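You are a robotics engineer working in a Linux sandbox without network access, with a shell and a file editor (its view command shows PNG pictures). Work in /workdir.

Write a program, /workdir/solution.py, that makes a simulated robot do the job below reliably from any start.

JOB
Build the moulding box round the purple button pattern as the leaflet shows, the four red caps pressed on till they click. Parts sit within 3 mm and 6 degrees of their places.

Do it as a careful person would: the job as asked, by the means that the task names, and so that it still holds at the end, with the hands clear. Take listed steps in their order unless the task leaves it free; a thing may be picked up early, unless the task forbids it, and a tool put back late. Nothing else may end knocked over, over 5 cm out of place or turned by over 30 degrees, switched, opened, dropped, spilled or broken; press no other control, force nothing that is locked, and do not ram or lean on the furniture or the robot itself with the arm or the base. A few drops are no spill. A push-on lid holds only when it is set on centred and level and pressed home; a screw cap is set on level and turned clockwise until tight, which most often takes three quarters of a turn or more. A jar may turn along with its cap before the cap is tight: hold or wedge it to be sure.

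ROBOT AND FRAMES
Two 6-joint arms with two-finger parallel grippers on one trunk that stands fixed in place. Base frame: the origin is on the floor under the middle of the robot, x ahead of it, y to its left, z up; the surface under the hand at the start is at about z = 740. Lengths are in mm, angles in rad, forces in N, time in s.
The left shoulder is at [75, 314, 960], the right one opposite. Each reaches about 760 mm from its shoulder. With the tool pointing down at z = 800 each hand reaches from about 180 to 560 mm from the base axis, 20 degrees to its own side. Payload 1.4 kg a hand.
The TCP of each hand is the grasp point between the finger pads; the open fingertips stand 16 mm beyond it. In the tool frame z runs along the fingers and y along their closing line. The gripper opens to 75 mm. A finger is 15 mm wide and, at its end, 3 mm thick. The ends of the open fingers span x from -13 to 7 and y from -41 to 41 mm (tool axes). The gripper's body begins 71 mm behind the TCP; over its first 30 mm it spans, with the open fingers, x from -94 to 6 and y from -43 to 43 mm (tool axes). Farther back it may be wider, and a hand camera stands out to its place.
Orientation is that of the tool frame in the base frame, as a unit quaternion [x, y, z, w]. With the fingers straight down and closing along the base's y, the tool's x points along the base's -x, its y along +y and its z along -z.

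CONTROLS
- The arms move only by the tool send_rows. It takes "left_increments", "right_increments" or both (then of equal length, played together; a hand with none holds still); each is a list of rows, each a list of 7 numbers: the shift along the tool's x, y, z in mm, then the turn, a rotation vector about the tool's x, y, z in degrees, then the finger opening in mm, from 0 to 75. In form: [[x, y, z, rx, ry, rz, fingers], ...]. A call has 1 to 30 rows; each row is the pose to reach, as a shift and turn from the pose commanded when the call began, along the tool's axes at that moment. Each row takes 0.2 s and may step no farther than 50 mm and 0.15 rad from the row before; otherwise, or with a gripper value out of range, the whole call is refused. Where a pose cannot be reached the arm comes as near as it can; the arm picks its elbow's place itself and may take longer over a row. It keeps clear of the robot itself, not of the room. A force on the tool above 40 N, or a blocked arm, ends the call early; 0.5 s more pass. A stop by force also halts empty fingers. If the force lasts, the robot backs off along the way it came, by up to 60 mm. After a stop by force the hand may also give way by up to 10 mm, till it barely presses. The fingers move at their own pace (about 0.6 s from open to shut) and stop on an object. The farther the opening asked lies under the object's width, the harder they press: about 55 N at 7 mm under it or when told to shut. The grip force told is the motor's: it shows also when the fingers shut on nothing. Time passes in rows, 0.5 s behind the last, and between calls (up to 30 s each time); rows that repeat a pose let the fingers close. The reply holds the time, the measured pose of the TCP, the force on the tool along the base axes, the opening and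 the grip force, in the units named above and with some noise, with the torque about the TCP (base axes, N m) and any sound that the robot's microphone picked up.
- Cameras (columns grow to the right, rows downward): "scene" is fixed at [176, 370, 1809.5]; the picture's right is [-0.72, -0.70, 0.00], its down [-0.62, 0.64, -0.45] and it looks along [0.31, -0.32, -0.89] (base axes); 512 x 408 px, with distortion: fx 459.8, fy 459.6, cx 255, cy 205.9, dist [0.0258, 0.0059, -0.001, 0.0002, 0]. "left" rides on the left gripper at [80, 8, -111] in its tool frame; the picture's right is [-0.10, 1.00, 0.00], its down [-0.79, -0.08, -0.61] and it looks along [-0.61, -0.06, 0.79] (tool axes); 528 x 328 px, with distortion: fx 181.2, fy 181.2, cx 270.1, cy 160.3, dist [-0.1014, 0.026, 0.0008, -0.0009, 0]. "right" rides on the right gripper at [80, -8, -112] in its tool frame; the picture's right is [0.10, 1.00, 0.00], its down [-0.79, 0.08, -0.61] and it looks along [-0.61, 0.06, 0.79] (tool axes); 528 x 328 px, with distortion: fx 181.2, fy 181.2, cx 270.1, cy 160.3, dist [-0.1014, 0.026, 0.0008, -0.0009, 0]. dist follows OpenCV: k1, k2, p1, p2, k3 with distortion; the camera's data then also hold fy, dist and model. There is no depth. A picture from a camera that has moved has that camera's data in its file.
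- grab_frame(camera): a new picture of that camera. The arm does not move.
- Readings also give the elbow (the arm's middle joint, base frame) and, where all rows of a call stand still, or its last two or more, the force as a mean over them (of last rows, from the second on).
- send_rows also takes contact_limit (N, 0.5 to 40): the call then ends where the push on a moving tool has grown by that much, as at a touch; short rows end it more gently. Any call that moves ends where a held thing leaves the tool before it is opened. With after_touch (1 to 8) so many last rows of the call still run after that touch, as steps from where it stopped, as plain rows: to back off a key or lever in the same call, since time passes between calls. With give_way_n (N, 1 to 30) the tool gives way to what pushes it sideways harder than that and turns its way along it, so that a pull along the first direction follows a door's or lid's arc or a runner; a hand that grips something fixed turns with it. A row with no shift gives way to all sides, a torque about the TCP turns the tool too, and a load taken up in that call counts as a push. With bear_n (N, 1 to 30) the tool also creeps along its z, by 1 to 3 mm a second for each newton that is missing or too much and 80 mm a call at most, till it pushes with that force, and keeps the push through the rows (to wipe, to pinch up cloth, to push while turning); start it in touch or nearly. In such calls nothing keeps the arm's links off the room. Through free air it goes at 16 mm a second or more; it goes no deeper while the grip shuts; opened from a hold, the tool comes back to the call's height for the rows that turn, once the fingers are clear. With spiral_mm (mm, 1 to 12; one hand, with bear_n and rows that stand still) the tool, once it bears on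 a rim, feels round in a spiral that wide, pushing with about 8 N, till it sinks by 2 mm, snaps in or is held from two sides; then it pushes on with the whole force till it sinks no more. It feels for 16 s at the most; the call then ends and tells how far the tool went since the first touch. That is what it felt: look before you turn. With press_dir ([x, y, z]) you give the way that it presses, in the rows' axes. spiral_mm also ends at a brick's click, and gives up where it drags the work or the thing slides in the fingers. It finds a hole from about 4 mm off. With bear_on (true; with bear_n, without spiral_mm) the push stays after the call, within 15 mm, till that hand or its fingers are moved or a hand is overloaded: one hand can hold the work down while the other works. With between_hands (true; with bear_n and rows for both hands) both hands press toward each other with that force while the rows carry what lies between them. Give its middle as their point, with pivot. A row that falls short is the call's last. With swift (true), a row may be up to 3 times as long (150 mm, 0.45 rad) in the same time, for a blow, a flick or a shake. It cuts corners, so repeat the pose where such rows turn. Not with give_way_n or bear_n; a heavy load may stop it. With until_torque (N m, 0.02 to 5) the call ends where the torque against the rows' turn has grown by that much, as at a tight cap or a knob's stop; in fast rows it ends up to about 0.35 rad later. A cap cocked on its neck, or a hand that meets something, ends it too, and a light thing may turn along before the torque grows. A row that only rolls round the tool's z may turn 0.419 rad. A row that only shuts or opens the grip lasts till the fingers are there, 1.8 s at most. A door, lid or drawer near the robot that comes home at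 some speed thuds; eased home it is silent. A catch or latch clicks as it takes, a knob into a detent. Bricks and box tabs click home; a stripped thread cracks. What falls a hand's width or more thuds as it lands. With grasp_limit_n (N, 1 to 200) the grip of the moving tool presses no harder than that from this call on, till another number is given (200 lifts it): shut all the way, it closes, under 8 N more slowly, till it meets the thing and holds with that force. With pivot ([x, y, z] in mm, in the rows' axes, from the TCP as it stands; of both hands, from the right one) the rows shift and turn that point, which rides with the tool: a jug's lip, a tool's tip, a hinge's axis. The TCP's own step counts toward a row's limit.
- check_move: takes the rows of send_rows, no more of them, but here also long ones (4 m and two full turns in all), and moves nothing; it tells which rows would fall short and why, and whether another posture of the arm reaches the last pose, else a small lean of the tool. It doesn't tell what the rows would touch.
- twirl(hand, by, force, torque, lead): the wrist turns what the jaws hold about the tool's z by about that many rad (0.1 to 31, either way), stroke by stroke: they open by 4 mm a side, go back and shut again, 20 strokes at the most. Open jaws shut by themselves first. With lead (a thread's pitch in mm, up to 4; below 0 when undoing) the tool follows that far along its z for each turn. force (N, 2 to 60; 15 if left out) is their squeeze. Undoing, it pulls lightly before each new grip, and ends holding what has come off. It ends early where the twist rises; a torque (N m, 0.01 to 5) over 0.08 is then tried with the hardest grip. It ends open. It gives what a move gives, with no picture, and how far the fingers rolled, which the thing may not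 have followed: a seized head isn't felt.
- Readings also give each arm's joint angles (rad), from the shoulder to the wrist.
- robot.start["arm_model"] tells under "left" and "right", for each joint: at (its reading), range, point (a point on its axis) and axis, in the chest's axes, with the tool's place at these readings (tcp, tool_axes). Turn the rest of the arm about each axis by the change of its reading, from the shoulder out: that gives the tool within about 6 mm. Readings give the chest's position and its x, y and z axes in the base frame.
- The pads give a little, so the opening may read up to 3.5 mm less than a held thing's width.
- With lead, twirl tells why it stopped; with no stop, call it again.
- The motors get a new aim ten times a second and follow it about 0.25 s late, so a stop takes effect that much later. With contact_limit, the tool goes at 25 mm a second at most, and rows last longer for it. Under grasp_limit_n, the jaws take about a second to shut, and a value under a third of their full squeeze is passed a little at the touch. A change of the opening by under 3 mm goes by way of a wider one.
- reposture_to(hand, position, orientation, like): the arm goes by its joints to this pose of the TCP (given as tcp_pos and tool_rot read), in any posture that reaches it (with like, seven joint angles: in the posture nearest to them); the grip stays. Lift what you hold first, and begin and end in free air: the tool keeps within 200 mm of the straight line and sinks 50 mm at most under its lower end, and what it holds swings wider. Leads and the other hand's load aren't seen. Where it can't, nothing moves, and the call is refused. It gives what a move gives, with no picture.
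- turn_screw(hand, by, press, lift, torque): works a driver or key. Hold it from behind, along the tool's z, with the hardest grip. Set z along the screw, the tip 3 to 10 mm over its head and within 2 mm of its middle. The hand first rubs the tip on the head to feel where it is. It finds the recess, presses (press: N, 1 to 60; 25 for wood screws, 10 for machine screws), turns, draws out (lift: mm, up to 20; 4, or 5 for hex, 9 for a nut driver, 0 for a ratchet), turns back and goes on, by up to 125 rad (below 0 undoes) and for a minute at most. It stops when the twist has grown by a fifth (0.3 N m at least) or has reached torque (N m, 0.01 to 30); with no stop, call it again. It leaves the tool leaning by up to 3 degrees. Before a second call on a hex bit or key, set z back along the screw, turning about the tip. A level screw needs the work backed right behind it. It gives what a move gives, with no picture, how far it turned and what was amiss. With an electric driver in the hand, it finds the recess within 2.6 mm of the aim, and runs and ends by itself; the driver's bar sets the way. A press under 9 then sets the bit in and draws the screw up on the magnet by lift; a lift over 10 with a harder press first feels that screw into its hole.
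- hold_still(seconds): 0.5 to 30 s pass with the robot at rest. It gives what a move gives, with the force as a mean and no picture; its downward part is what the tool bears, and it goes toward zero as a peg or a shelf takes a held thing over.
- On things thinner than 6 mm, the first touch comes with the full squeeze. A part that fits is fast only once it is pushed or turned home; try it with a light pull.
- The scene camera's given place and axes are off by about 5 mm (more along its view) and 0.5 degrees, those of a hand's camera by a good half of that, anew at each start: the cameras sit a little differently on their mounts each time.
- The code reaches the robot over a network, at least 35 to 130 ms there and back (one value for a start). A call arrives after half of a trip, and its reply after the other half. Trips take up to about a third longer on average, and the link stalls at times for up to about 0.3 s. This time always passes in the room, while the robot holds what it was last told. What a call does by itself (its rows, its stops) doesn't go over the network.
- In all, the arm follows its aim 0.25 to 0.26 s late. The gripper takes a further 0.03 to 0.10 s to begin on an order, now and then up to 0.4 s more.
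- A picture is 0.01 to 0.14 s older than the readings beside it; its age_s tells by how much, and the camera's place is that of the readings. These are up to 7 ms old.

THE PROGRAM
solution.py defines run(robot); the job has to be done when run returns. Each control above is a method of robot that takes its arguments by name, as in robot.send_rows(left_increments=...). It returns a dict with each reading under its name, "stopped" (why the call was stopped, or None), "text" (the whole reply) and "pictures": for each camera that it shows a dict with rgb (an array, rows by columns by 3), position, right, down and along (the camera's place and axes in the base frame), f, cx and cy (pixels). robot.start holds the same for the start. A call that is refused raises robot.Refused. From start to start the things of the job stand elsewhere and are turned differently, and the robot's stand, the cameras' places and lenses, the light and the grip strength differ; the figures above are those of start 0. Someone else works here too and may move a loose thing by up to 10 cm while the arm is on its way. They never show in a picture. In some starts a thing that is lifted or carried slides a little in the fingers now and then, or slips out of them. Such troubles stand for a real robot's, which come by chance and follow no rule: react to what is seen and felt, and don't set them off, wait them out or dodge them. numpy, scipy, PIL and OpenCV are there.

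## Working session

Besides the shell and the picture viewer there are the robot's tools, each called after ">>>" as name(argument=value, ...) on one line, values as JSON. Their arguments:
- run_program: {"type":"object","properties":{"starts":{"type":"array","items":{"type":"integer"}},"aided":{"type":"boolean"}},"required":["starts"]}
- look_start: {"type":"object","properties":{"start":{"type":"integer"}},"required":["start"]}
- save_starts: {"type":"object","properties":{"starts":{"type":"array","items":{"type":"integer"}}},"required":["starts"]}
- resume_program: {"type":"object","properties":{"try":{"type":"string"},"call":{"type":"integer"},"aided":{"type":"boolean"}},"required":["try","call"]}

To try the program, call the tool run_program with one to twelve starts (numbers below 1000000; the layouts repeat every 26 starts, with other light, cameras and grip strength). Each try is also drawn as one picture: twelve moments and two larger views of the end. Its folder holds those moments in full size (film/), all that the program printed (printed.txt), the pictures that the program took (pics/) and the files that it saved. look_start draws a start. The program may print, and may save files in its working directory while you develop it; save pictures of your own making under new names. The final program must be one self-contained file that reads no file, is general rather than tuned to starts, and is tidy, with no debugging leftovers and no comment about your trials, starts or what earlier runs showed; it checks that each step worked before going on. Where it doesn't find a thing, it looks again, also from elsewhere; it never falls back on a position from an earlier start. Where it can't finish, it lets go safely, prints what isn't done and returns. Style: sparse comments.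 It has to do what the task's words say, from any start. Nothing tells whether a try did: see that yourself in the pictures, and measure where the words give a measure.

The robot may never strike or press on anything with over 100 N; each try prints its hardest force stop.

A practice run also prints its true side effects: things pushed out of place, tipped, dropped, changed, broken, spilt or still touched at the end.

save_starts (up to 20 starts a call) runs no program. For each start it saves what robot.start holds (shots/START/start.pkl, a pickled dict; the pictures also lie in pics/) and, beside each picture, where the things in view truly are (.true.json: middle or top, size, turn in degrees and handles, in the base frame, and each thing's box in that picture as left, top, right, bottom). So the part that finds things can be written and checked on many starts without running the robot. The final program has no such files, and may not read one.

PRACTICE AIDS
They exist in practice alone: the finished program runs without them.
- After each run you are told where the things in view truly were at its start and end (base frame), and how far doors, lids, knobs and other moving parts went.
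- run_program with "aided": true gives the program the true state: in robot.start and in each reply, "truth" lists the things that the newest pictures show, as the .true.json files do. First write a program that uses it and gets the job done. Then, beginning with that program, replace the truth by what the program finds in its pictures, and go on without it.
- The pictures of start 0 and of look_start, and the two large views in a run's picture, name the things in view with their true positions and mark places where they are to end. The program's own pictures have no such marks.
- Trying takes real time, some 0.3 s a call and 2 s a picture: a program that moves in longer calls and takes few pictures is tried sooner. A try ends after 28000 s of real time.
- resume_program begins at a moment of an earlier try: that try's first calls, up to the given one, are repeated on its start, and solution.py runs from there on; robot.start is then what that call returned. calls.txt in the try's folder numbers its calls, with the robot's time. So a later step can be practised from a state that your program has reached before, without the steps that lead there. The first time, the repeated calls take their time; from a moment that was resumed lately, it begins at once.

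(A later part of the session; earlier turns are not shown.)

```bash
cd /workdir && cat src/5_bench.py
```

```text
# ---------------------------------------------------------------- the bench

class Part:
    def __init__(self, kind, pose=None):
        self.kind, self.pose, self.seat = kind, pose, None

    @property
    def middle(self):
        return apply(self.pose, self.kind.middle)

    def body(self, marked=False):
        return Body(self.kind.shape, self.pose, marked)


def varied(kind, pose, nudges):
    """The pose nudged about the part's middle in several ways."""
    motions = np.tile(np.eye(4), (len(nudges), 1, 1))
    middle = apply(pose, kind.middle)
    motions[:, :3, :3] = Rotation.from_rotvec(nudges[:, 3:]).as_matrix()
    motions[:, :3, 3] = middle + nudges[:, :3] - motions[:, :3, :3] @ middle
    return motions @ pose


def dropped(kind, poses, ground):
    poses = poses.copy()
    poses[..., 2, 3] += ground.lift(placed(poses, kind.points))
    return poses


def settled(kind, pose, ground):
    """The pose in which the part comes to rest if it may tip but not slide."""
    a = np.arange(16) * math.pi / 8
    tips = np.vstack([np.zeros(6), np.c_[np.zeros((16, 3)), np.cos(a), np.sin(a), 0 * a]])
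    for degrees in (5, 2, 0.7):
        for _ in range(9):
            options = dropped(kind, varied(kind, pose, tips * math.radians(degrees)), ground)
            best = np.argmin(options[:, 2, :3] @ kind.middle + options[:, 2, 3] + 0.01 * tips.any(1))
            pose = options[best]
            if best == 0:
                break
    up = pose[:3, np.abs(pose[2, :3]).argmax()]
    if angle(up, Z * up[2]) < 1.3:
        pose = dropped(kind, varied(kind, pose, np.r_[0, 0, 0, rotvec(swing(up, Z * up[2]))][None])[0], ground)
    return pose


def find_base(picture):
    """A rough frame of the base in the robot's, from the colours of the plate, the racked walls and the board."""
    light, board = picture.features[..., 0], picture.coloured("board")
    blue = np.clip((np.median(picture.warm) - picture.warm - 0.25) * 3, 0, 1)
    white = np.clip((light - cv2.GaussianBlur(light, (0, 0), 25)) * 4, -1, 1)
    around = [(x, y, 0) for x in range(-180, 120, 30) for y in range(-350, 351, 50) if abs(x) > 100 or abs(y) > 110]
    clues = [(blue, 3.0, [(x, RACK_Y + y, 38) for x in sum(RACKS.values(), ()) for y in range(-40, 41, 16)]),
             (white, 1.0, [(x, y, PLATE) for x in range(-75, 76, 25) for y in range(-90, 91, 30)]),
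             (-white, 0.7, [(x, y, 55) for x, y in POSTS]), (board, 1.0, around)]
    places = np.array(list(itertools.product(range(360, 760, 10), range(-300, 301, 10), [BENCH_LEVEL])))
    images = [cv2.GaussianBlur(image, (0, 0), 2) for image, _, _ in clues]
    options = []
    for degrees in range(-24, 25, 6):
        score = np.full(len(places), -abs(degrees) / 200)
        for image, (_, weight, points) in zip(images, clues):
            uv = picture.pixels(places[:, None] + np.array(points) @ turn(Z, degrees).T)
            score += weight * (sample(image, uv) * picture.inside(uv)).mean(1)
        options.append((score.max(), degrees, score.argmax()))
    _, degrees, best = max(options)
    return frame(places[best], turn(Z, degrees))


class Bench:
    """What is known of the things on the bench."""

    def __init__(self):
        counts = {"pattern": 1, "cone": 2, "cap": 4, "bridge": 1, "pin": 1}
        self.parts = [Part(KINDS[name]) for name, count in counts.items() for _ in range(count)]
        self.parts += [Part(KINDS[name], frame((x, RACK_Y, 0), turn(Z, 90))) for name in RACKS for x in RACKS[name]]
        self.fixture = Ground([Body(BOARD), Body(BASE)])

    def standing(self, *skip):
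        return [part for part in self.parts if part.pose is not None and part not in skip]

    def bodies(self, *skip):
        return [Body(BOARD), Body(BASE)] + [part.body() for part in self.standing(*skip)]

    def ground(self, *skip):
        return Ground([part.body() for part in self.standing(*skip)], self.fixture)

    def register(self, picture, spread, base_only=False):
        """Fit the picture's camera to the board and the base."""
        bodies = self.bodies()
        bodies[0].marked, bodies[1].marked = not base_only, True
        doubt = 180 * math.sqrt(spread[3:, 3:].trace() + spread[:3, :3].trace() / max(picture.pose[2, 3], 150) ** 2)
        doubt *= picture.focal[0] / 180
        searches = (WIDE, NARROW) if doubt > 6 else (NARROW,) if doubt > 2.5 else ()
        return Fit([(picture, bodies, picture.robot)], picture.pose[:3, 3], spread, (4, 3, 2)[not searches:], searches)

    def white_balance(self, picture, before):
        """Gains that give the board its known colour, if enough of it shows."""
        uv = picture.grid(16).reshape(-1, 2)
        _, body, stuff, _ = cast(picture.pose[:3, 3], picture.rays(uv), self.bodies() + picture.robot)
        seen = sample(picture.raw, uv)[(body >= 0) & (stuff == STUFF.index("board"))]
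        seen = seen[(seen.max(1) < 250) & (seen.min(1) > 25)]
        if len(seen) < 25:
            return before
        gains = np.array(COLOURS["board"]) / np.median(seen / seen.sum(1, keepdims=True), axis=0)
        return gains / gains.mean()

    def patches(self, part, place, pictures):
        others = self.bodies(part)
        return [Patch(p, part.kind, place, others) for p in pictures if p.inside(p.pixels(place), -10)]

    def shows(self, picture, part):
        """Shares of the part's silhouette in which the picture has its colour, and has not."""
        return sum((patch.tally(part.pose) for patch in self.patches(part, part.middle, [picture])), np.zeros(2))

    def blobs(self, picture, kind):
        """Pixels in the middle of spots of a part's colour that nothing known accounts for."""
        bodies = self.bodies() + picture.robot
        mask = np.uint8(picture.coloured(kind.colour))
        if kind.colour == "grey":
            stuff, light = picture.stuff(bodies), picture.features[..., 0]
            dark = np.uint8(light < cv2.medianBlur(np.uint8(light * 36), 51) / 36 - 0.12)
            board, table = (cv2.erode(np.uint8(stuff == STUFF.index(s)), np.ones((7, 7))) for s in ("board", "table"))
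            mask = cv2.morphologyEx(mask & (board | table & dark), cv2.MORPH_OPEN, np.ones((3, 3)))
        _, labels, stats, _ = cv2.connectedComponentsWithStats(mask)
        for label in 1 + np.argsort(-stats[1:, 4])[:40]:
            uv = RNG.permutation(np.argwhere(labels == label))[:50, ::-1].astype(float)
            eye, rays = picture.pose[:3, 3], picture.rays(uv)
            depth, body, stuff, _ = cast(eye, rays, bodies)
            new = (body >= 0) & ~np.isin(stuff, [STUFF.index(s) for s in (kind.colour, "paper", "finger")])
            if new.mean() > 0.3:
                behind = np.median(eye + rays[new] * depth[new, None], axis=0)
                area = stats[label, 4] * new.mean() / np.linalg.norm(picture.slopes(behind), 2) ** 2
                if area > 0.2 * kind.radius ** 2 and behind[0] < 300 and abs(behind[1]) < 600:
                    yield uv[new].mean(0), min(max(behind[2], 0), PLATE)

    def guess(self, part, picture, uv, level, pictures):
        """The resting pose near a spot that best matches the silhouettes in all pictures."""
        kind, ground = part.kind, self.ground(part)
        options = []
        for rest in kind.rests:
            height = -((kind.points - kind.middle) @ rest[2]).min()
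            place = picture.on_level(uv, level + height)
            patches = self.patches(part, place, pictures)
            spins = [0] if kind.round and abs(rest[2, 2]) > 0.9 else range(0, 360 if kind.round else 180, 15)
            poses = np.array([frame(place, turn(Z, a) @ rest) @ frame(-kind.middle) for a in spins])
            for rounds in range(7):
                poses = dropped(kind, poses, ground)
                poses = poses[np.argsort(-sum(patch.scores(poses) for patch in patches))[:3]]
                if rounds in (2, 4):
                    poses = np.array([settled(kind, pose, ground) for pose in poses])
                sigma = np.array([1, 1, 0, 0, 0, 0.7 / kind.radius]) * kind.radius / 3 * 0.6 ** rounds
                poses = np.vstack([varied(kind, pose, np.vstack([np.zeros(6), RNG.normal(size=(14, 6)) * sigma]))
                                   for pose in poses])
            pose = settled(kind, poses[0], ground)
            tallies = np.array([patch.tally(pose) for patch in patches])
            score = sum(patch.scores(pose[None])[0] for patch in patches) * (1.08 if rest[2, 2] > 0.9 else 1)
            if tallies[:, 0].max() > 0.2 and tallies[:, 0].sum() > 2.5 * tallies[:, 1].sum():
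                options.append((score, len(options), pose))
        return max(options)[2] if options else None

    def discover(self, pictures):
        """Look in these pictures for the parts whose places aren't known."""
        for picture, kind in itertools.product(pictures, KINDS.values()):
            missing = [part for part in self.parts if part.kind is kind and part.pose is None]
            for uv, level in self.blobs(picture, kind) if missing else ():
                pose = self.guess(missing[0], picture, uv, level, pictures)
                if pose is not None:
                    part = missing.pop(0)
                    part.pose = pose
                    note('found', kind.name, part.middle, angle(pose[:3, 2], Z))  #dbg
                    if not missing:
                        break

    def measure(self, part, pictures, spread, searches=()):
        """Fit the part's edges; its pose is taken over if they agree."""
        views = [(p, [part.body(True)], self.bodies(part) + p.robot) for p in pictures]
        fit = Fit(views, part.middle, spread, (4, 3, 2), searches)
        if fit.quality > 0.5:
            part.pose = fit.motion @ part.pose
        return fit

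    def locate(self, part, pictures, doubt=5.0):
        """Measure a part that lies within some millimetres of where it is thought to. False if it doesn't show there."""
        before = part.pose
        fit = self.measure(part, pictures, spread_of((doubt, doubt, 0.6), (2, 2, 2 * doubt)), (WIDE, NARROW)[doubt < 3:])
        note('locate', part.kind.name, fit.quality, fit.count, deg(fit.nudge))  #dbg
        rest = settled(part.kind, part.pose, self.ground(part))
        if fit.quality > 0.5 and angle(rest[:3, 2], part.pose[:3, 2]) < 5 and abs(rest[2, 3] - part.pose[2, 3]) < 3:
            part.pose, level = rest, np.abs(rest[2, :3]).max() > 0.9999
            fit = self.measure(part, pictures, spread_of((2, 2, 0.15 if level else 0.6), (0.3, 0.3, 3) if level else 2))
            note('  again', fit.quality, fit.count, deg(fit.nudge), part.middle, angle(part.pose[:3, 2], Z))  #dbg
        if fit.quality < 0.6:
            part.pose = before
        return fit.quality >= 0.6

    def review(self, pictures):
        """Check the loose parts against new pictures, and look in them for those that have been moved."""
        unseen = []
        for part in self.standing():
            if part.seat is None:
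                pro, con = max((self.shows(picture, part) for picture in pictures), key=sum)
                if con > 0.4 and con > 2 * pro:
                    note('gone', part.kind.name, part.middle, pro, con)  #dbg
                    part.pose = None
                elif pro < 0.15:
                    unseen.append(part)
        self.discover(pictures)
```

```bash
cd /workdir && cat src/6_arm.py src/7_cell.py
```

```text
# ---------------------------------------------------------------- the arms

FLEX = np.array([0, 1.1, 1.1, 7, 7, 7]) / 1000
GIVE = 1 / np.array([80, 80, 80, 10, 10, 10]) + FLEX
LINK = Shape([box((-50, 50), (-55, 55), (-45, 300), "finger", marked=False)])
WRIST = Shape([box((-110, 10), (-50, 50), (-290, -170), "finger", marked=False)] + HAND_CAMERA)


class Calibration:
    """Kalman filter for where an arm's camera truly is at given joint readings."""

    def __init__(self, kin, stand, lens):
        self.kin, self.stand, self.lens = kin, stand, lens
        self.offset, self.sag, self.local = np.zeros(6), FLEX.copy(), np.zeros(6)
        self.play = np.array([-3, -2, -0.5, -1, -2, -1]) / 1000
        self.drift = spread_of(0.5, 0.1).diagonal()
        joints = np.r_[[10, 15, 20, 45, 25, 40], FLEX * 300, [0.8] * 6] / 1000
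        self.spread = np.diag(np.r_[spread_of(10, 0.8).diagonal(), spread_of(3, 0.3).diagonal(), joints ** 2, self.drift])
        self.seen_at = np.zeros(6)

    @property
    def usual(self):
        """The joints' errors under a usual load."""
        return self.offset + self.sag * [0, 7.5, 4.2, 0.4, 0, 0]

    def memory(self, q):
        return math.exp(-norm(q - self.seen_at) ** 2 / 0.3 ** 2)

    def angles(self, q, way):
        return q + self.offset + self.sag * self.kin.loads(q) + self.play * way

    def camera(self, q, way):
        return nudged(self.stand @ self.kin.pose(self.angles(q, way)) @ self.lens, self.local * self.memory(q))

    def expect(self, q, way):
        """The camera's pose with its covariance, as the prior for a new picture."""
        keep = self.memory(q)
        self.local, self.seen_at = self.local * keep, q
        self.spread[-6:] *= keep
        self.spread[:, -6:] *= keep
        self.spread[-6:, -6:] += np.diag(self.drift) * (1.04 - keep ** 2)
        pose = self.camera(q, way)
        T, points, axes = self.kin.chain(self.angles(q, way))
        T, points, axes = self.stand @ T, apply(self.stand, points), axes @ self.stand[:3, :3].T
        J = np.vstack([np.cross(axes, pose[:3, 3] - points).T, axes.T])
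        rigid = [np.block([[np.eye(3), skew(at - pose[:3, 3])], [np.zeros((3, 3)), np.eye(3)]])
                 for at in (points[0], T[:3, 3])]
        self.design = np.hstack([rigid[0], rigid[1] @ twice(T[:3, :3]), J, J * self.kin.loads(q), J * way, np.eye(6)])
        return pose, self.design @ self.spread @ self.design.T

    def update(self, nudge, spread):
        prior = self.design @ self.spread @ self.design.T
        gain = np.linalg.solve(prior, self.design @ self.spread).T
        self.spread -= gain @ (prior - spread) @ gain.T
        stand, lens, offset, sag, play, local = (gain @ nudge).reshape(6, 6)
        self.stand = pivoted(apply(self.stand, self.kin.base), stand) @ self.stand
        self.lens = pivoted(np.zeros(3), lens) @ self.lens
        self.offset, self.sag = self.offset + offset, self.sag + sag
        self.play, self.local = self.play + play, self.local + local


class Trouble(Exception):
    pass


class Dropped(Exception):
    pass


class Arm:
    """One arm, moved joint by joint with its friction allowed for. Poses are true ones, in the base's frame."""

    def __init__(self, robot, side):
        self.robot, self.side, self.reply = robot, side, robot.start
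        self.kin = Kinematics(robot.start["arm_model"][side], robot.start["chest position"])
        self.q = self.kin.joints_of(robot.start, side)
        self.command, self.synced, self.way = self.q.copy(), False, np.zeros(6)
        self.lags = np.array([[-7, -9, -19, -21, -17, -15], [7, 14, 13, 21, 17, 15]]) / 1000
        self.kicks = np.array([[-3, -5, -1, -15, -10, -6], [3, 5, 1, 15, 10, 6]]) / 1000
        self.width, self.snapped, self.barred = 75.0, False, []
        self.read_mount = inverse(self.kin.pose(self.q)) @ Picture(robot.start["pictures"][side]).read
        self.mount, self.mount_spread = self.read_mount.copy(), spread_of(3, 0.3)
        self.calibration = Calibration(self.kin, np.eye(4), self.read_mount.copy())
        self.balance = np.ones(3)
        self.held, self.in_hand, self.anchor, self.held_width = None, None, None, 0.0

    @property
    def opening(self):
        return self.reply[self.side + "_width"]

    def tool(self, q=None):
        return self.calibration.camera(self.q if q is None else q, self.way) @ inverse(self.mount)

    def rough_joints(self, poses, least_bend=0.0):
        c = self.calibration
        return self.kin.solve(inverse(c.stand) @ poses @ self.mount @ inverse(c.lens), least_bend) - c.usual

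    def joints(self, pose):
        """The readings at which the tool has this pose, or comes nearest to it."""
        q, c = self.rough_joints(pose, 0.2), self.calibration
        for _ in range(2):
            error = gap(self.tool(q), c.stand @ self.kin.pose(q + c.usual) @ c.lens @ inverse(self.mount))
            q = self.rough_joints(nudged(pose, -error), 0.2)
        return np.clip(q, self.kin.low + 0.05, self.kin.high - 0.05)

    def bodies(self, links=False):
        """The hand as its own camera sees it, or the whole arm."""
        tool = self.tool()
        bodies = [Body(hand_shape(round(2 * self.opening)), tool)]
        if self.held:
            bodies.append(Body(self.held.kind.shape, tool @ self.in_hand))
        if links:
            joints = apply(self.calibration.stand, self.kin.chain(self.q)[1])
            bodies += [Body(LINK, frame(a, swing(Z, b - a))) for a, b in zip(joints[1:3], joints[2:4])]
            bodies.append(Body(WRIST, tool))
        return bodies

    def points(self, width=None):
        points = hand_points(round(max(self.opening, self.width) if width is None else width))[0]
        return np.vstack([points, apply(self.in_hand, self.held.kind.points)]) if self.held else points

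    def lag(self, way, q=None):
        """How far the command must lead joints that go up (1) or down (-1), or hold still (0)."""
        load = self.kin.loads(self.q if q is None else q)[1]
        band = self.lags + np.outer([-0.0033, 0.0018], np.eye(6)[1]) * load
        return band.mean(0) + way * (band[1] - band[0]) / 2

    def take(self, reply):
        before, self.reply, self.q = self.q, reply, self.kin.joints_of(reply, self.side)
        self.way = np.clip(self.way + (self.q - before) / 0.003, -1, 1)
        self.snapped |= "heard:" in reply["text"] and "snap" in reply["text"]

    def repose(self, q):
        """Go to a posture by its absolute pose, which also makes the commanded pose known."""
        T = self.kin.pose(q)
        try:
            self.take(self.robot.reposture_to(hand=self.side, position=T[:3, 3].tolist(), like=np.insert(q, 2, 0).tolist(),
                                              orientation=Rotation.from_matrix(T[:3, :3]).as_quat().tolist()))
        except self.robot.Refused:
            return
        self.command, self.synced = (self.q.copy(), False) if self.reply["stopped"] else (q, True)

    def send(self, commands, width=None, gently=False):
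        """Play joint commands as rows. False if the robot cut them short."""
        self.width = self.width if width is None else float(np.clip(width, 0, 75))
        rows, done = [], True
        for a, b in zip([self.command, *commands], commands):
            step = gap(self.kin.pose(b), self.kin.pose(a))
            count = max(math.ceil(max(norm(step[:3]) / 44, norm(step[3:]) / 0.13)), 1)
            rows += list(np.linspace(a, b, count + 1)[1:])
        while rows and done:
            start, batch, rows = inverse(self.kin.pose(self.command)), rows[:30], rows[30:]
            steps = [start @ self.kin.pose(q) for q in batch]
            increments = [[*T[:3, 3].tolist(), *np.degrees(rotvec(T[:3, :3])).tolist(), self.width] for T in steps]
            self.take(self.robot.send_rows(**{self.side + "_increments": increments}, **({"give_way_n": 30} if gently else {})))
            done = not self.reply["stopped"] and "out of reach" not in self.reply["text"]
            self.command, self.synced = (batch[-1], self.synced) if done else (self.q.copy(), False)
        if not done:
            self.repose(self.q + self.lag(0))
        if self.held and self.opening < max(self.held_width - 6, 1.2):
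            raise Dropped
        return done

    def follow(self, path, width=None, gently=False, rest=False):
        """Move along joint angles, each command leading by the friction of the way that its joint goes."""
        at, way, run, commands = self.q.copy(), np.zeros(6), np.zeros(6), []
        for q in path:
            step = q - at
            moving = (np.abs(step) > 0.003) | (step * way > 0)
            run = np.where(step * way > 0, run, 0) + np.abs(step) * moving
            at, way = np.where(moving, q, at), np.where(moving, np.sign(step), way)
            commands.append(at + self.lag(way, at))
        done = self.send(commands + commands[-1:] + [at + self.lag(0, at)] * rest, width, gently)
        self.way = np.where(way != 0, way, self.way)
        if done and not rest:
            self.learn(way * (run > 0.015), 0.25)
        return done

    def rest(self, width=None):
        """Take the drive out of the joints, so that nothing springs when the fingers open or shut."""
        self.send([self.q + self.lag(0)], gently=True)
        if width is not None:
            self.send([self.command], width)

    def kick(self, change):
        """Move joints by a few milliradians with short pulses past their friction."""
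        q, wanted = self.q, np.abs(change) > 0.0008
        row, gain = (change > 0).astype(int), np.array([0.9, 0.8, 0.8, 0.55, 0.45, 0.5])
        pulse = np.where(wanted, q + self.lag(np.sign(change)) + self.kicks[row, range(6)] + change / gain, q + self.lag(0))
        lead = [np.r_[pulse[:3], (q + self.lag(0))[3:]]] * int(wanted[:3].any())
        self.send(lead + [pulse, q + change + self.lag(0)], gently=True)
        short = np.clip((change - (self.q - q)) / gain, -0.006, 0.006)
        self.kicks[row, range(6)] += 0.25 * short * (wanted & (np.abs(change) < 0.012))
        note('kick', change * 1000, (self.q - q) * 1000)  #dbg

    def slopes(self, point):
        """How a point on the tool shifts, and the tool turns, with each joint."""
        stand = self.calibration.stand
        _, points, axes = self.kin.chain(self.calibration.angles(self.q, self.way))
        axes = axes @ stand[:3, :3].T
        return np.vstack([np.cross(axes, apply(self.tool(), point) - apply(stand, points)).T, axes.T])

    def errors(self, goal, point, tolerance, above=None):
        """How far the tool is from a pose in shares of the tolerance, and how each joint changes that.

        With above, the tool is to wait that much higher, where the shoulder alone can bring it to the pose.
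        """
        J, error = self.slopes(point), gap(goal @ frame(point), self.tool() @ frame(point))
        scale = np.diag(1 / tolerance)
        if above is not None:
            arc = J[:, 1] / J[2, 1]
            error, scale = error + arc * above, scale @ (np.eye(6) - np.outer(arc - np.eye(6)[2], np.eye(6)[2]))
        return scale @ error, scale @ J

    def settle(self, goal, point, tolerance, above=None, tries=8):
        """Bring the tool within the tolerance of a pose, with the wrist alone where that will do."""
        for _ in range(tries):
            error, J = self.errors(goal, point, tolerance, above)
            note('settle', error * tolerance * [1, 1, 1, 57, 57, 57])  #dbg
            if np.abs(error).max() < 1:
                return True
            for joints in ([3, 4, 5], [2, 3, 4, 5], [1, 3, 4, 5], [0, 3, 4, 5], [1, 2, 3, 4, 5], range(6)):
                change, some = np.zeros(6), J[:, joints]
                change[joints] = np.linalg.solve(some.T @ some + np.eye(len(joints)) / 0.06 ** 2, some.T @ error)
                if np.abs(error - J @ change).max() < 0.7:
                    break
            if np.abs(change).max() > 0.022:
                self.follow([self.q + change * share for share in (0.6, 1)], gently=True, rest=True)
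            else:
                self.kick(change)
        return False

    def plunge(self, point, depth):
        """Let a point on the tool down by the shoulder alone, so that the other joints keep their aim."""
        step = np.eye(6)[1] * -depth / self.slopes(point)[2, 1]
        self.follow([self.q + step * share for share in (0.3, 0.55, 0.8, 1)], gently=True)

    def wiggle(self, point, drive, force=0.0):
        """Bear down by the shoulder while the wrist shakes off its friction, so that a chamfer can guide the part."""
        slopes = self.slopes(point)[2]
        base = self.q + self.lag(np.eye(6)[1]) + np.eye(6)[1] * -drive / slopes[1] + GIVE * slopes / -1000 * force
        swing = np.array([0, 0, 0, 44, 35, 27]) / 1000
        signs = [(1, 1, 1), (-1, 1, -1), (-1, -1, 1), (1, -1, -1), (1, 1, -1), (1, -1, 1), (-1, -1, -1), (-1, 1, 1), (0, 0, 0)]
        self.send([base + swing * np.r_[0, 0, 0, s] for s in signs], gently=True)

    def lower(self, goal, beyond=0.0, pace=4.0):
        """Go straight down to a pose, and aim some millimetres beyond it."""
        heights = np.arange(-beyond, self.tool()[2, 3] - goal[2, 3] - pace / 2, pace)[::-1]
        return self.follow([self.joints(shifted(goal, h * Z)) for h in heights if h > -beyond] +
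                           [self.joints(shifted(goal, -beyond * Z))], gently=True)

    def press(self, point, forces):
        """Push down at a point on the tool with these forces in turn."""
        q, give = self.q, GIVE * (self.slopes(point)[2] / -1000)
        push = [q + self.lag(np.sign(give) * np.minimum(np.abs(give) * force / 0.02, 1)) + give * force for force in forces]
        self.send(push + push[-1:])
        note('press', forces[-1], (self.q - q) * 1000, self.reply[self.side + '_contact_force'])  #dbg

    def learn(self, way, gain):
        excess = np.clip(self.command - self.q - self.lag(way), -0.012, 0.012)
        self.lags[(way > 0).astype(int), range(6)] += gain * excess * (way != 0)

    def column(self, pose, rise):
        """Joint angles from a pose straight up, in growing steps."""
        count = math.ceil(math.sqrt(rise / 1.6))
        return [self.joints(shifted(pose, rise * (k / count) ** 1.6 * Z)) for k in range(1, count + 1)]

    def travel(self, goal, ground, width=None):
        """Go straight up, across at a height that clears everything, and straight down."""
        ends, points = (self.tool(), goal), self.points()
        if width is not None:
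            points = np.vstack([points, self.points(width)])
        floors = [apply(T, points)[:, 2].min() for T in ends]
        sweep = np.linalg.norm(apply(ends[0], points) - apply(ends[1], points), axis=1).max()
        options = []
        for level in np.arange(min(floors), max(*floors, 220) + 13, 12):
            rises = [max(level - floor, 0) for floor in floors]
            a, b = (self.joints(shifted(T, rise * Z)) for T, rise in zip(ends, rises))
            across = np.linspace(a, b, 2 + int(sweep / 20))
            room = ground.clearance(placed(np.array([self.tool(q) for q in across]), points)).min()
            options.append((-room + level / 100, rises, a, b))
            if room >= min(4 + sweep / 4, 22):
                options = options[-1:]
                break
        _, rises, a, b = min(options, key=lambda option: option[0])
        count = math.ceil(max(sweep / 32, np.abs(b - a).max() / 0.08, 1))
        across = [a + (b - a) * (1 - math.cos(math.pi * k / count)) / 2 for k in range(1, count + 1)]
        down = self.column(goal, rises[1])[::-1][1:] + [self.joints(goal)]
        up = self.column(ends[0], rises[0])
        if not self.synced:
            self.follow(up or [self.q])
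            self.repose(a + self.lag(0))
            up = []
        return self.follow(up + across + down, width)

    def shoot(self):
        picture = Picture(self.robot.grab_frame(camera=self.side)["pictures"][self.side], self.balance)
        self.q = self.kin.refine(self.q, picture.read @ inverse(self.read_mount))
        return picture

    def fit_fingers(self, picture, bodies):
        """Refine where the camera sits on the hand from the fingers' outline."""
        tool = self.tool()
        R, doubtful = twice(tool[:3, :3]), self.mount_spread[0, 0] > 1
        fingers, picture.robot = Body(picture.robot[0].shape, tool, True), []
        fit = Fit([(picture, [fingers], bodies)], tool[:3, 3], R @ self.mount_spread @ R.T, (4, 3, 2),
                  (NARROW,) * int(doubtful))
        if fit.quality > 0.6 and fit.count > 40:
            self.mount, self.mount_spread = inverse(fit.motion @ tool) @ picture.pose, R.T @ fit.spread @ R
        picture.robot = self.bodies()


# ---------------------------------------------------------------- looking round

class Cell:
    """The robot at its bench."""

    SURVEY = {"left": [(-20, 40), (30, 245), (-150, 130), (-120, 310)],
              "right": [(-20, -40), (70, -290), (-150, -120), (-130, -330)]}

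    def __init__(self, robot):
        self.robot, self.bench = robot, Bench()
        self.arms = [Arm(robot, side) for side in SIDES]
        self.scene_pose, self.scene_balance = None, np.ones(3)

    def other(self, arm):
        return self.arms[arm is self.arms[0]]

    def home(self, arm):
        """A posture beside the bench, out of the other arm's and the scene camera's way."""
        sign = 1 if arm.side == "left" else -1
        return arm.kin.solve(frame((215, sign * 520, 975), tool_down(sign * 35)))

    def park(self, arm):
        if norm(arm.q - self.home(arm)) > 0.15:
            arm.travel(arm.tool(self.home(arm)), self.bench.ground())

    def move(self, arm, pose, width=None):
        self.park(self.other(arm))
        return arm.travel(pose, self.bench.ground(), width)

    def overview(self):
        """A picture from the scene camera, fitted to the bench."""
        picture = Picture(self.robot.grab_frame(camera="scene")["pictures"]["scene"], self.scene_balance)
        if self.scene_pose is not None:
            picture.pose = self.scene_pose
            picture.robot = [body for arm in self.arms for body in arm.bodies(True)]
        return picture

    def orient(self):
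        """Find the base in the scene camera's picture, else in the hands'."""
        for arm in self.arms:
            arm.follow(np.linspace(arm.q, self.home(arm), 10)[1:])
            arm.repose(self.home(arm))
        scene = self.overview()
        for picture in itertools.chain([scene], map(self.glance, self.arms)):
            picture.pose = inverse(find_base(picture)) @ picture.read
            swivel = np.r_[np.cross(Z, picture.pose[:3, 3]), Z] * 0.05
            spread = spread_of((10, 10, 6), 0.5 if picture is scene else 4) + np.outer(swivel, swivel)
            fit = self.bench.register(picture, spread)
            if fit.quality > 0.45:
                picture.pose = inverse(fit.motion) @ picture.pose
                break
        else:
            raise Trouble("the base was not found")
        stand = picture.pose @ inverse(picture.read)
        for arm in self.arms:
            arm.calibration.stand = stand.copy()
        self.scene_pose = scene.pose = stand @ scene.read
        self.scene_balance = self.bench.white_balance(scene, self.scene_balance)

    def glance(self, arm):
        """A hand camera's picture of the bench from high up, before anything is known."""
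        sign = 1 if arm.side == "left" else -1
        arm.follow(np.linspace(arm.q, arm.kin.solve(frame((400, sign * 190, 1030), tool_down(-sign * 15, 30))), 16)[1:])
        return arm.shoot()

    def look(self, arm, base_only=False, touching=False):
        """A picture from the hand, fitted to the bench. With the hand free it also improves the arm's calibration."""
        picture = arm.shoot()
        picture.pose, spread = arm.calibration.expect(arm.q, arm.way)
        picture.robot = arm.bodies()
        fit = self.bench.register(picture, spread + touching * spread_of(1.2, 0.5), base_only)
        picture.fitted = fit.quality > 0.55 and fit.count > 30
        if picture.fitted:
            correction = inverse(fit.motion)
            if not touching:
                arm.calibration.update(gap(correction @ picture.pose, picture.pose), fit.spread)
            picture.pose, picture.robot = correction @ picture.pose, [body.moved(correction) for body in picture.robot]
            arm.balance = self.bench.white_balance(picture, arm.balance)
            picture.rebalance(arm.balance)
        picture.tool = picture.pose @ inverse(arm.mount)
        note('look', arm.side, 'q', fit.quality, fit.count, deg(fit.nudge), 'sd', deg(np.sqrt(fit.spread.diagonal()))); keep(picture, arm, self.bench)  #dbg
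        return picture

    def vantage(self, arm, target, distance, *skip):
        """A pose from which the hand's camera sees the target past the fingers."""
        ground, shoulder = self.bench.ground(), apply(arm.calibration.stand, arm.kin.base)
        choices = np.array(list(itertools.product(range(-60, 61, 20), range(-10, 51, 10), (1, 1.25, 1.6))))
        sight = unit([-0.33, 0, 0.94])
        poses = np.array([frame(target, tool_down(heading(target - shoulder) + off, lean))
                          @ frame(-arm.mount[:3, 3] - sight * distance * far) for off, lean, far in choices])
        slack = arm.kin.slack(arm.rough_joints(poses))
        points = placed(poses, arm.points())
        room = ground.clearance(points).min(1)
        cost = np.abs(choices - [0, 10, 1]) @ [0.01, 0.02, 2] + np.maximum(0.3 - slack, 0) * 10 + (24 - room) / 4
        cost += 100 * ((slack < 0.12) | (room < 12) | (apply(inverse(arm.calibration.stand), points)[..., 0].min(1) < 120))
        eyes = (poses @ arm.mount)[:, :3, 3]
        line = target + (eyes - target)[:, None] * np.linspace(0.05, 0.6, 40)[:, None]
        cost += 5 * (self.bench.ground(*skip).clearance(line).min(1) < 2)
        return poses[cost.argmin()] if cost.min() < 100 else None

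    def survey(self):
        """Calibrate both arms and find the loose parts."""
        pictures = []
        for arm in self.arms:
            for target, width in zip(self.SURVEY[arm.side], (75, 40, 8, 24)):
                pose = self.vantage(arm, np.array([*target, 10.0]), 300)
                if pose is not None:
                    self.move(arm, pose, width)
                    picture = self.look(arm)
                    if picture.fitted:
                        arm.fit_fingers(picture, self.bench.bodies())
                        pictures.append(picture)
        self.park(self.arms[1])
        self.bench.discover(pictures + [self.overview()])
        return pictures
```

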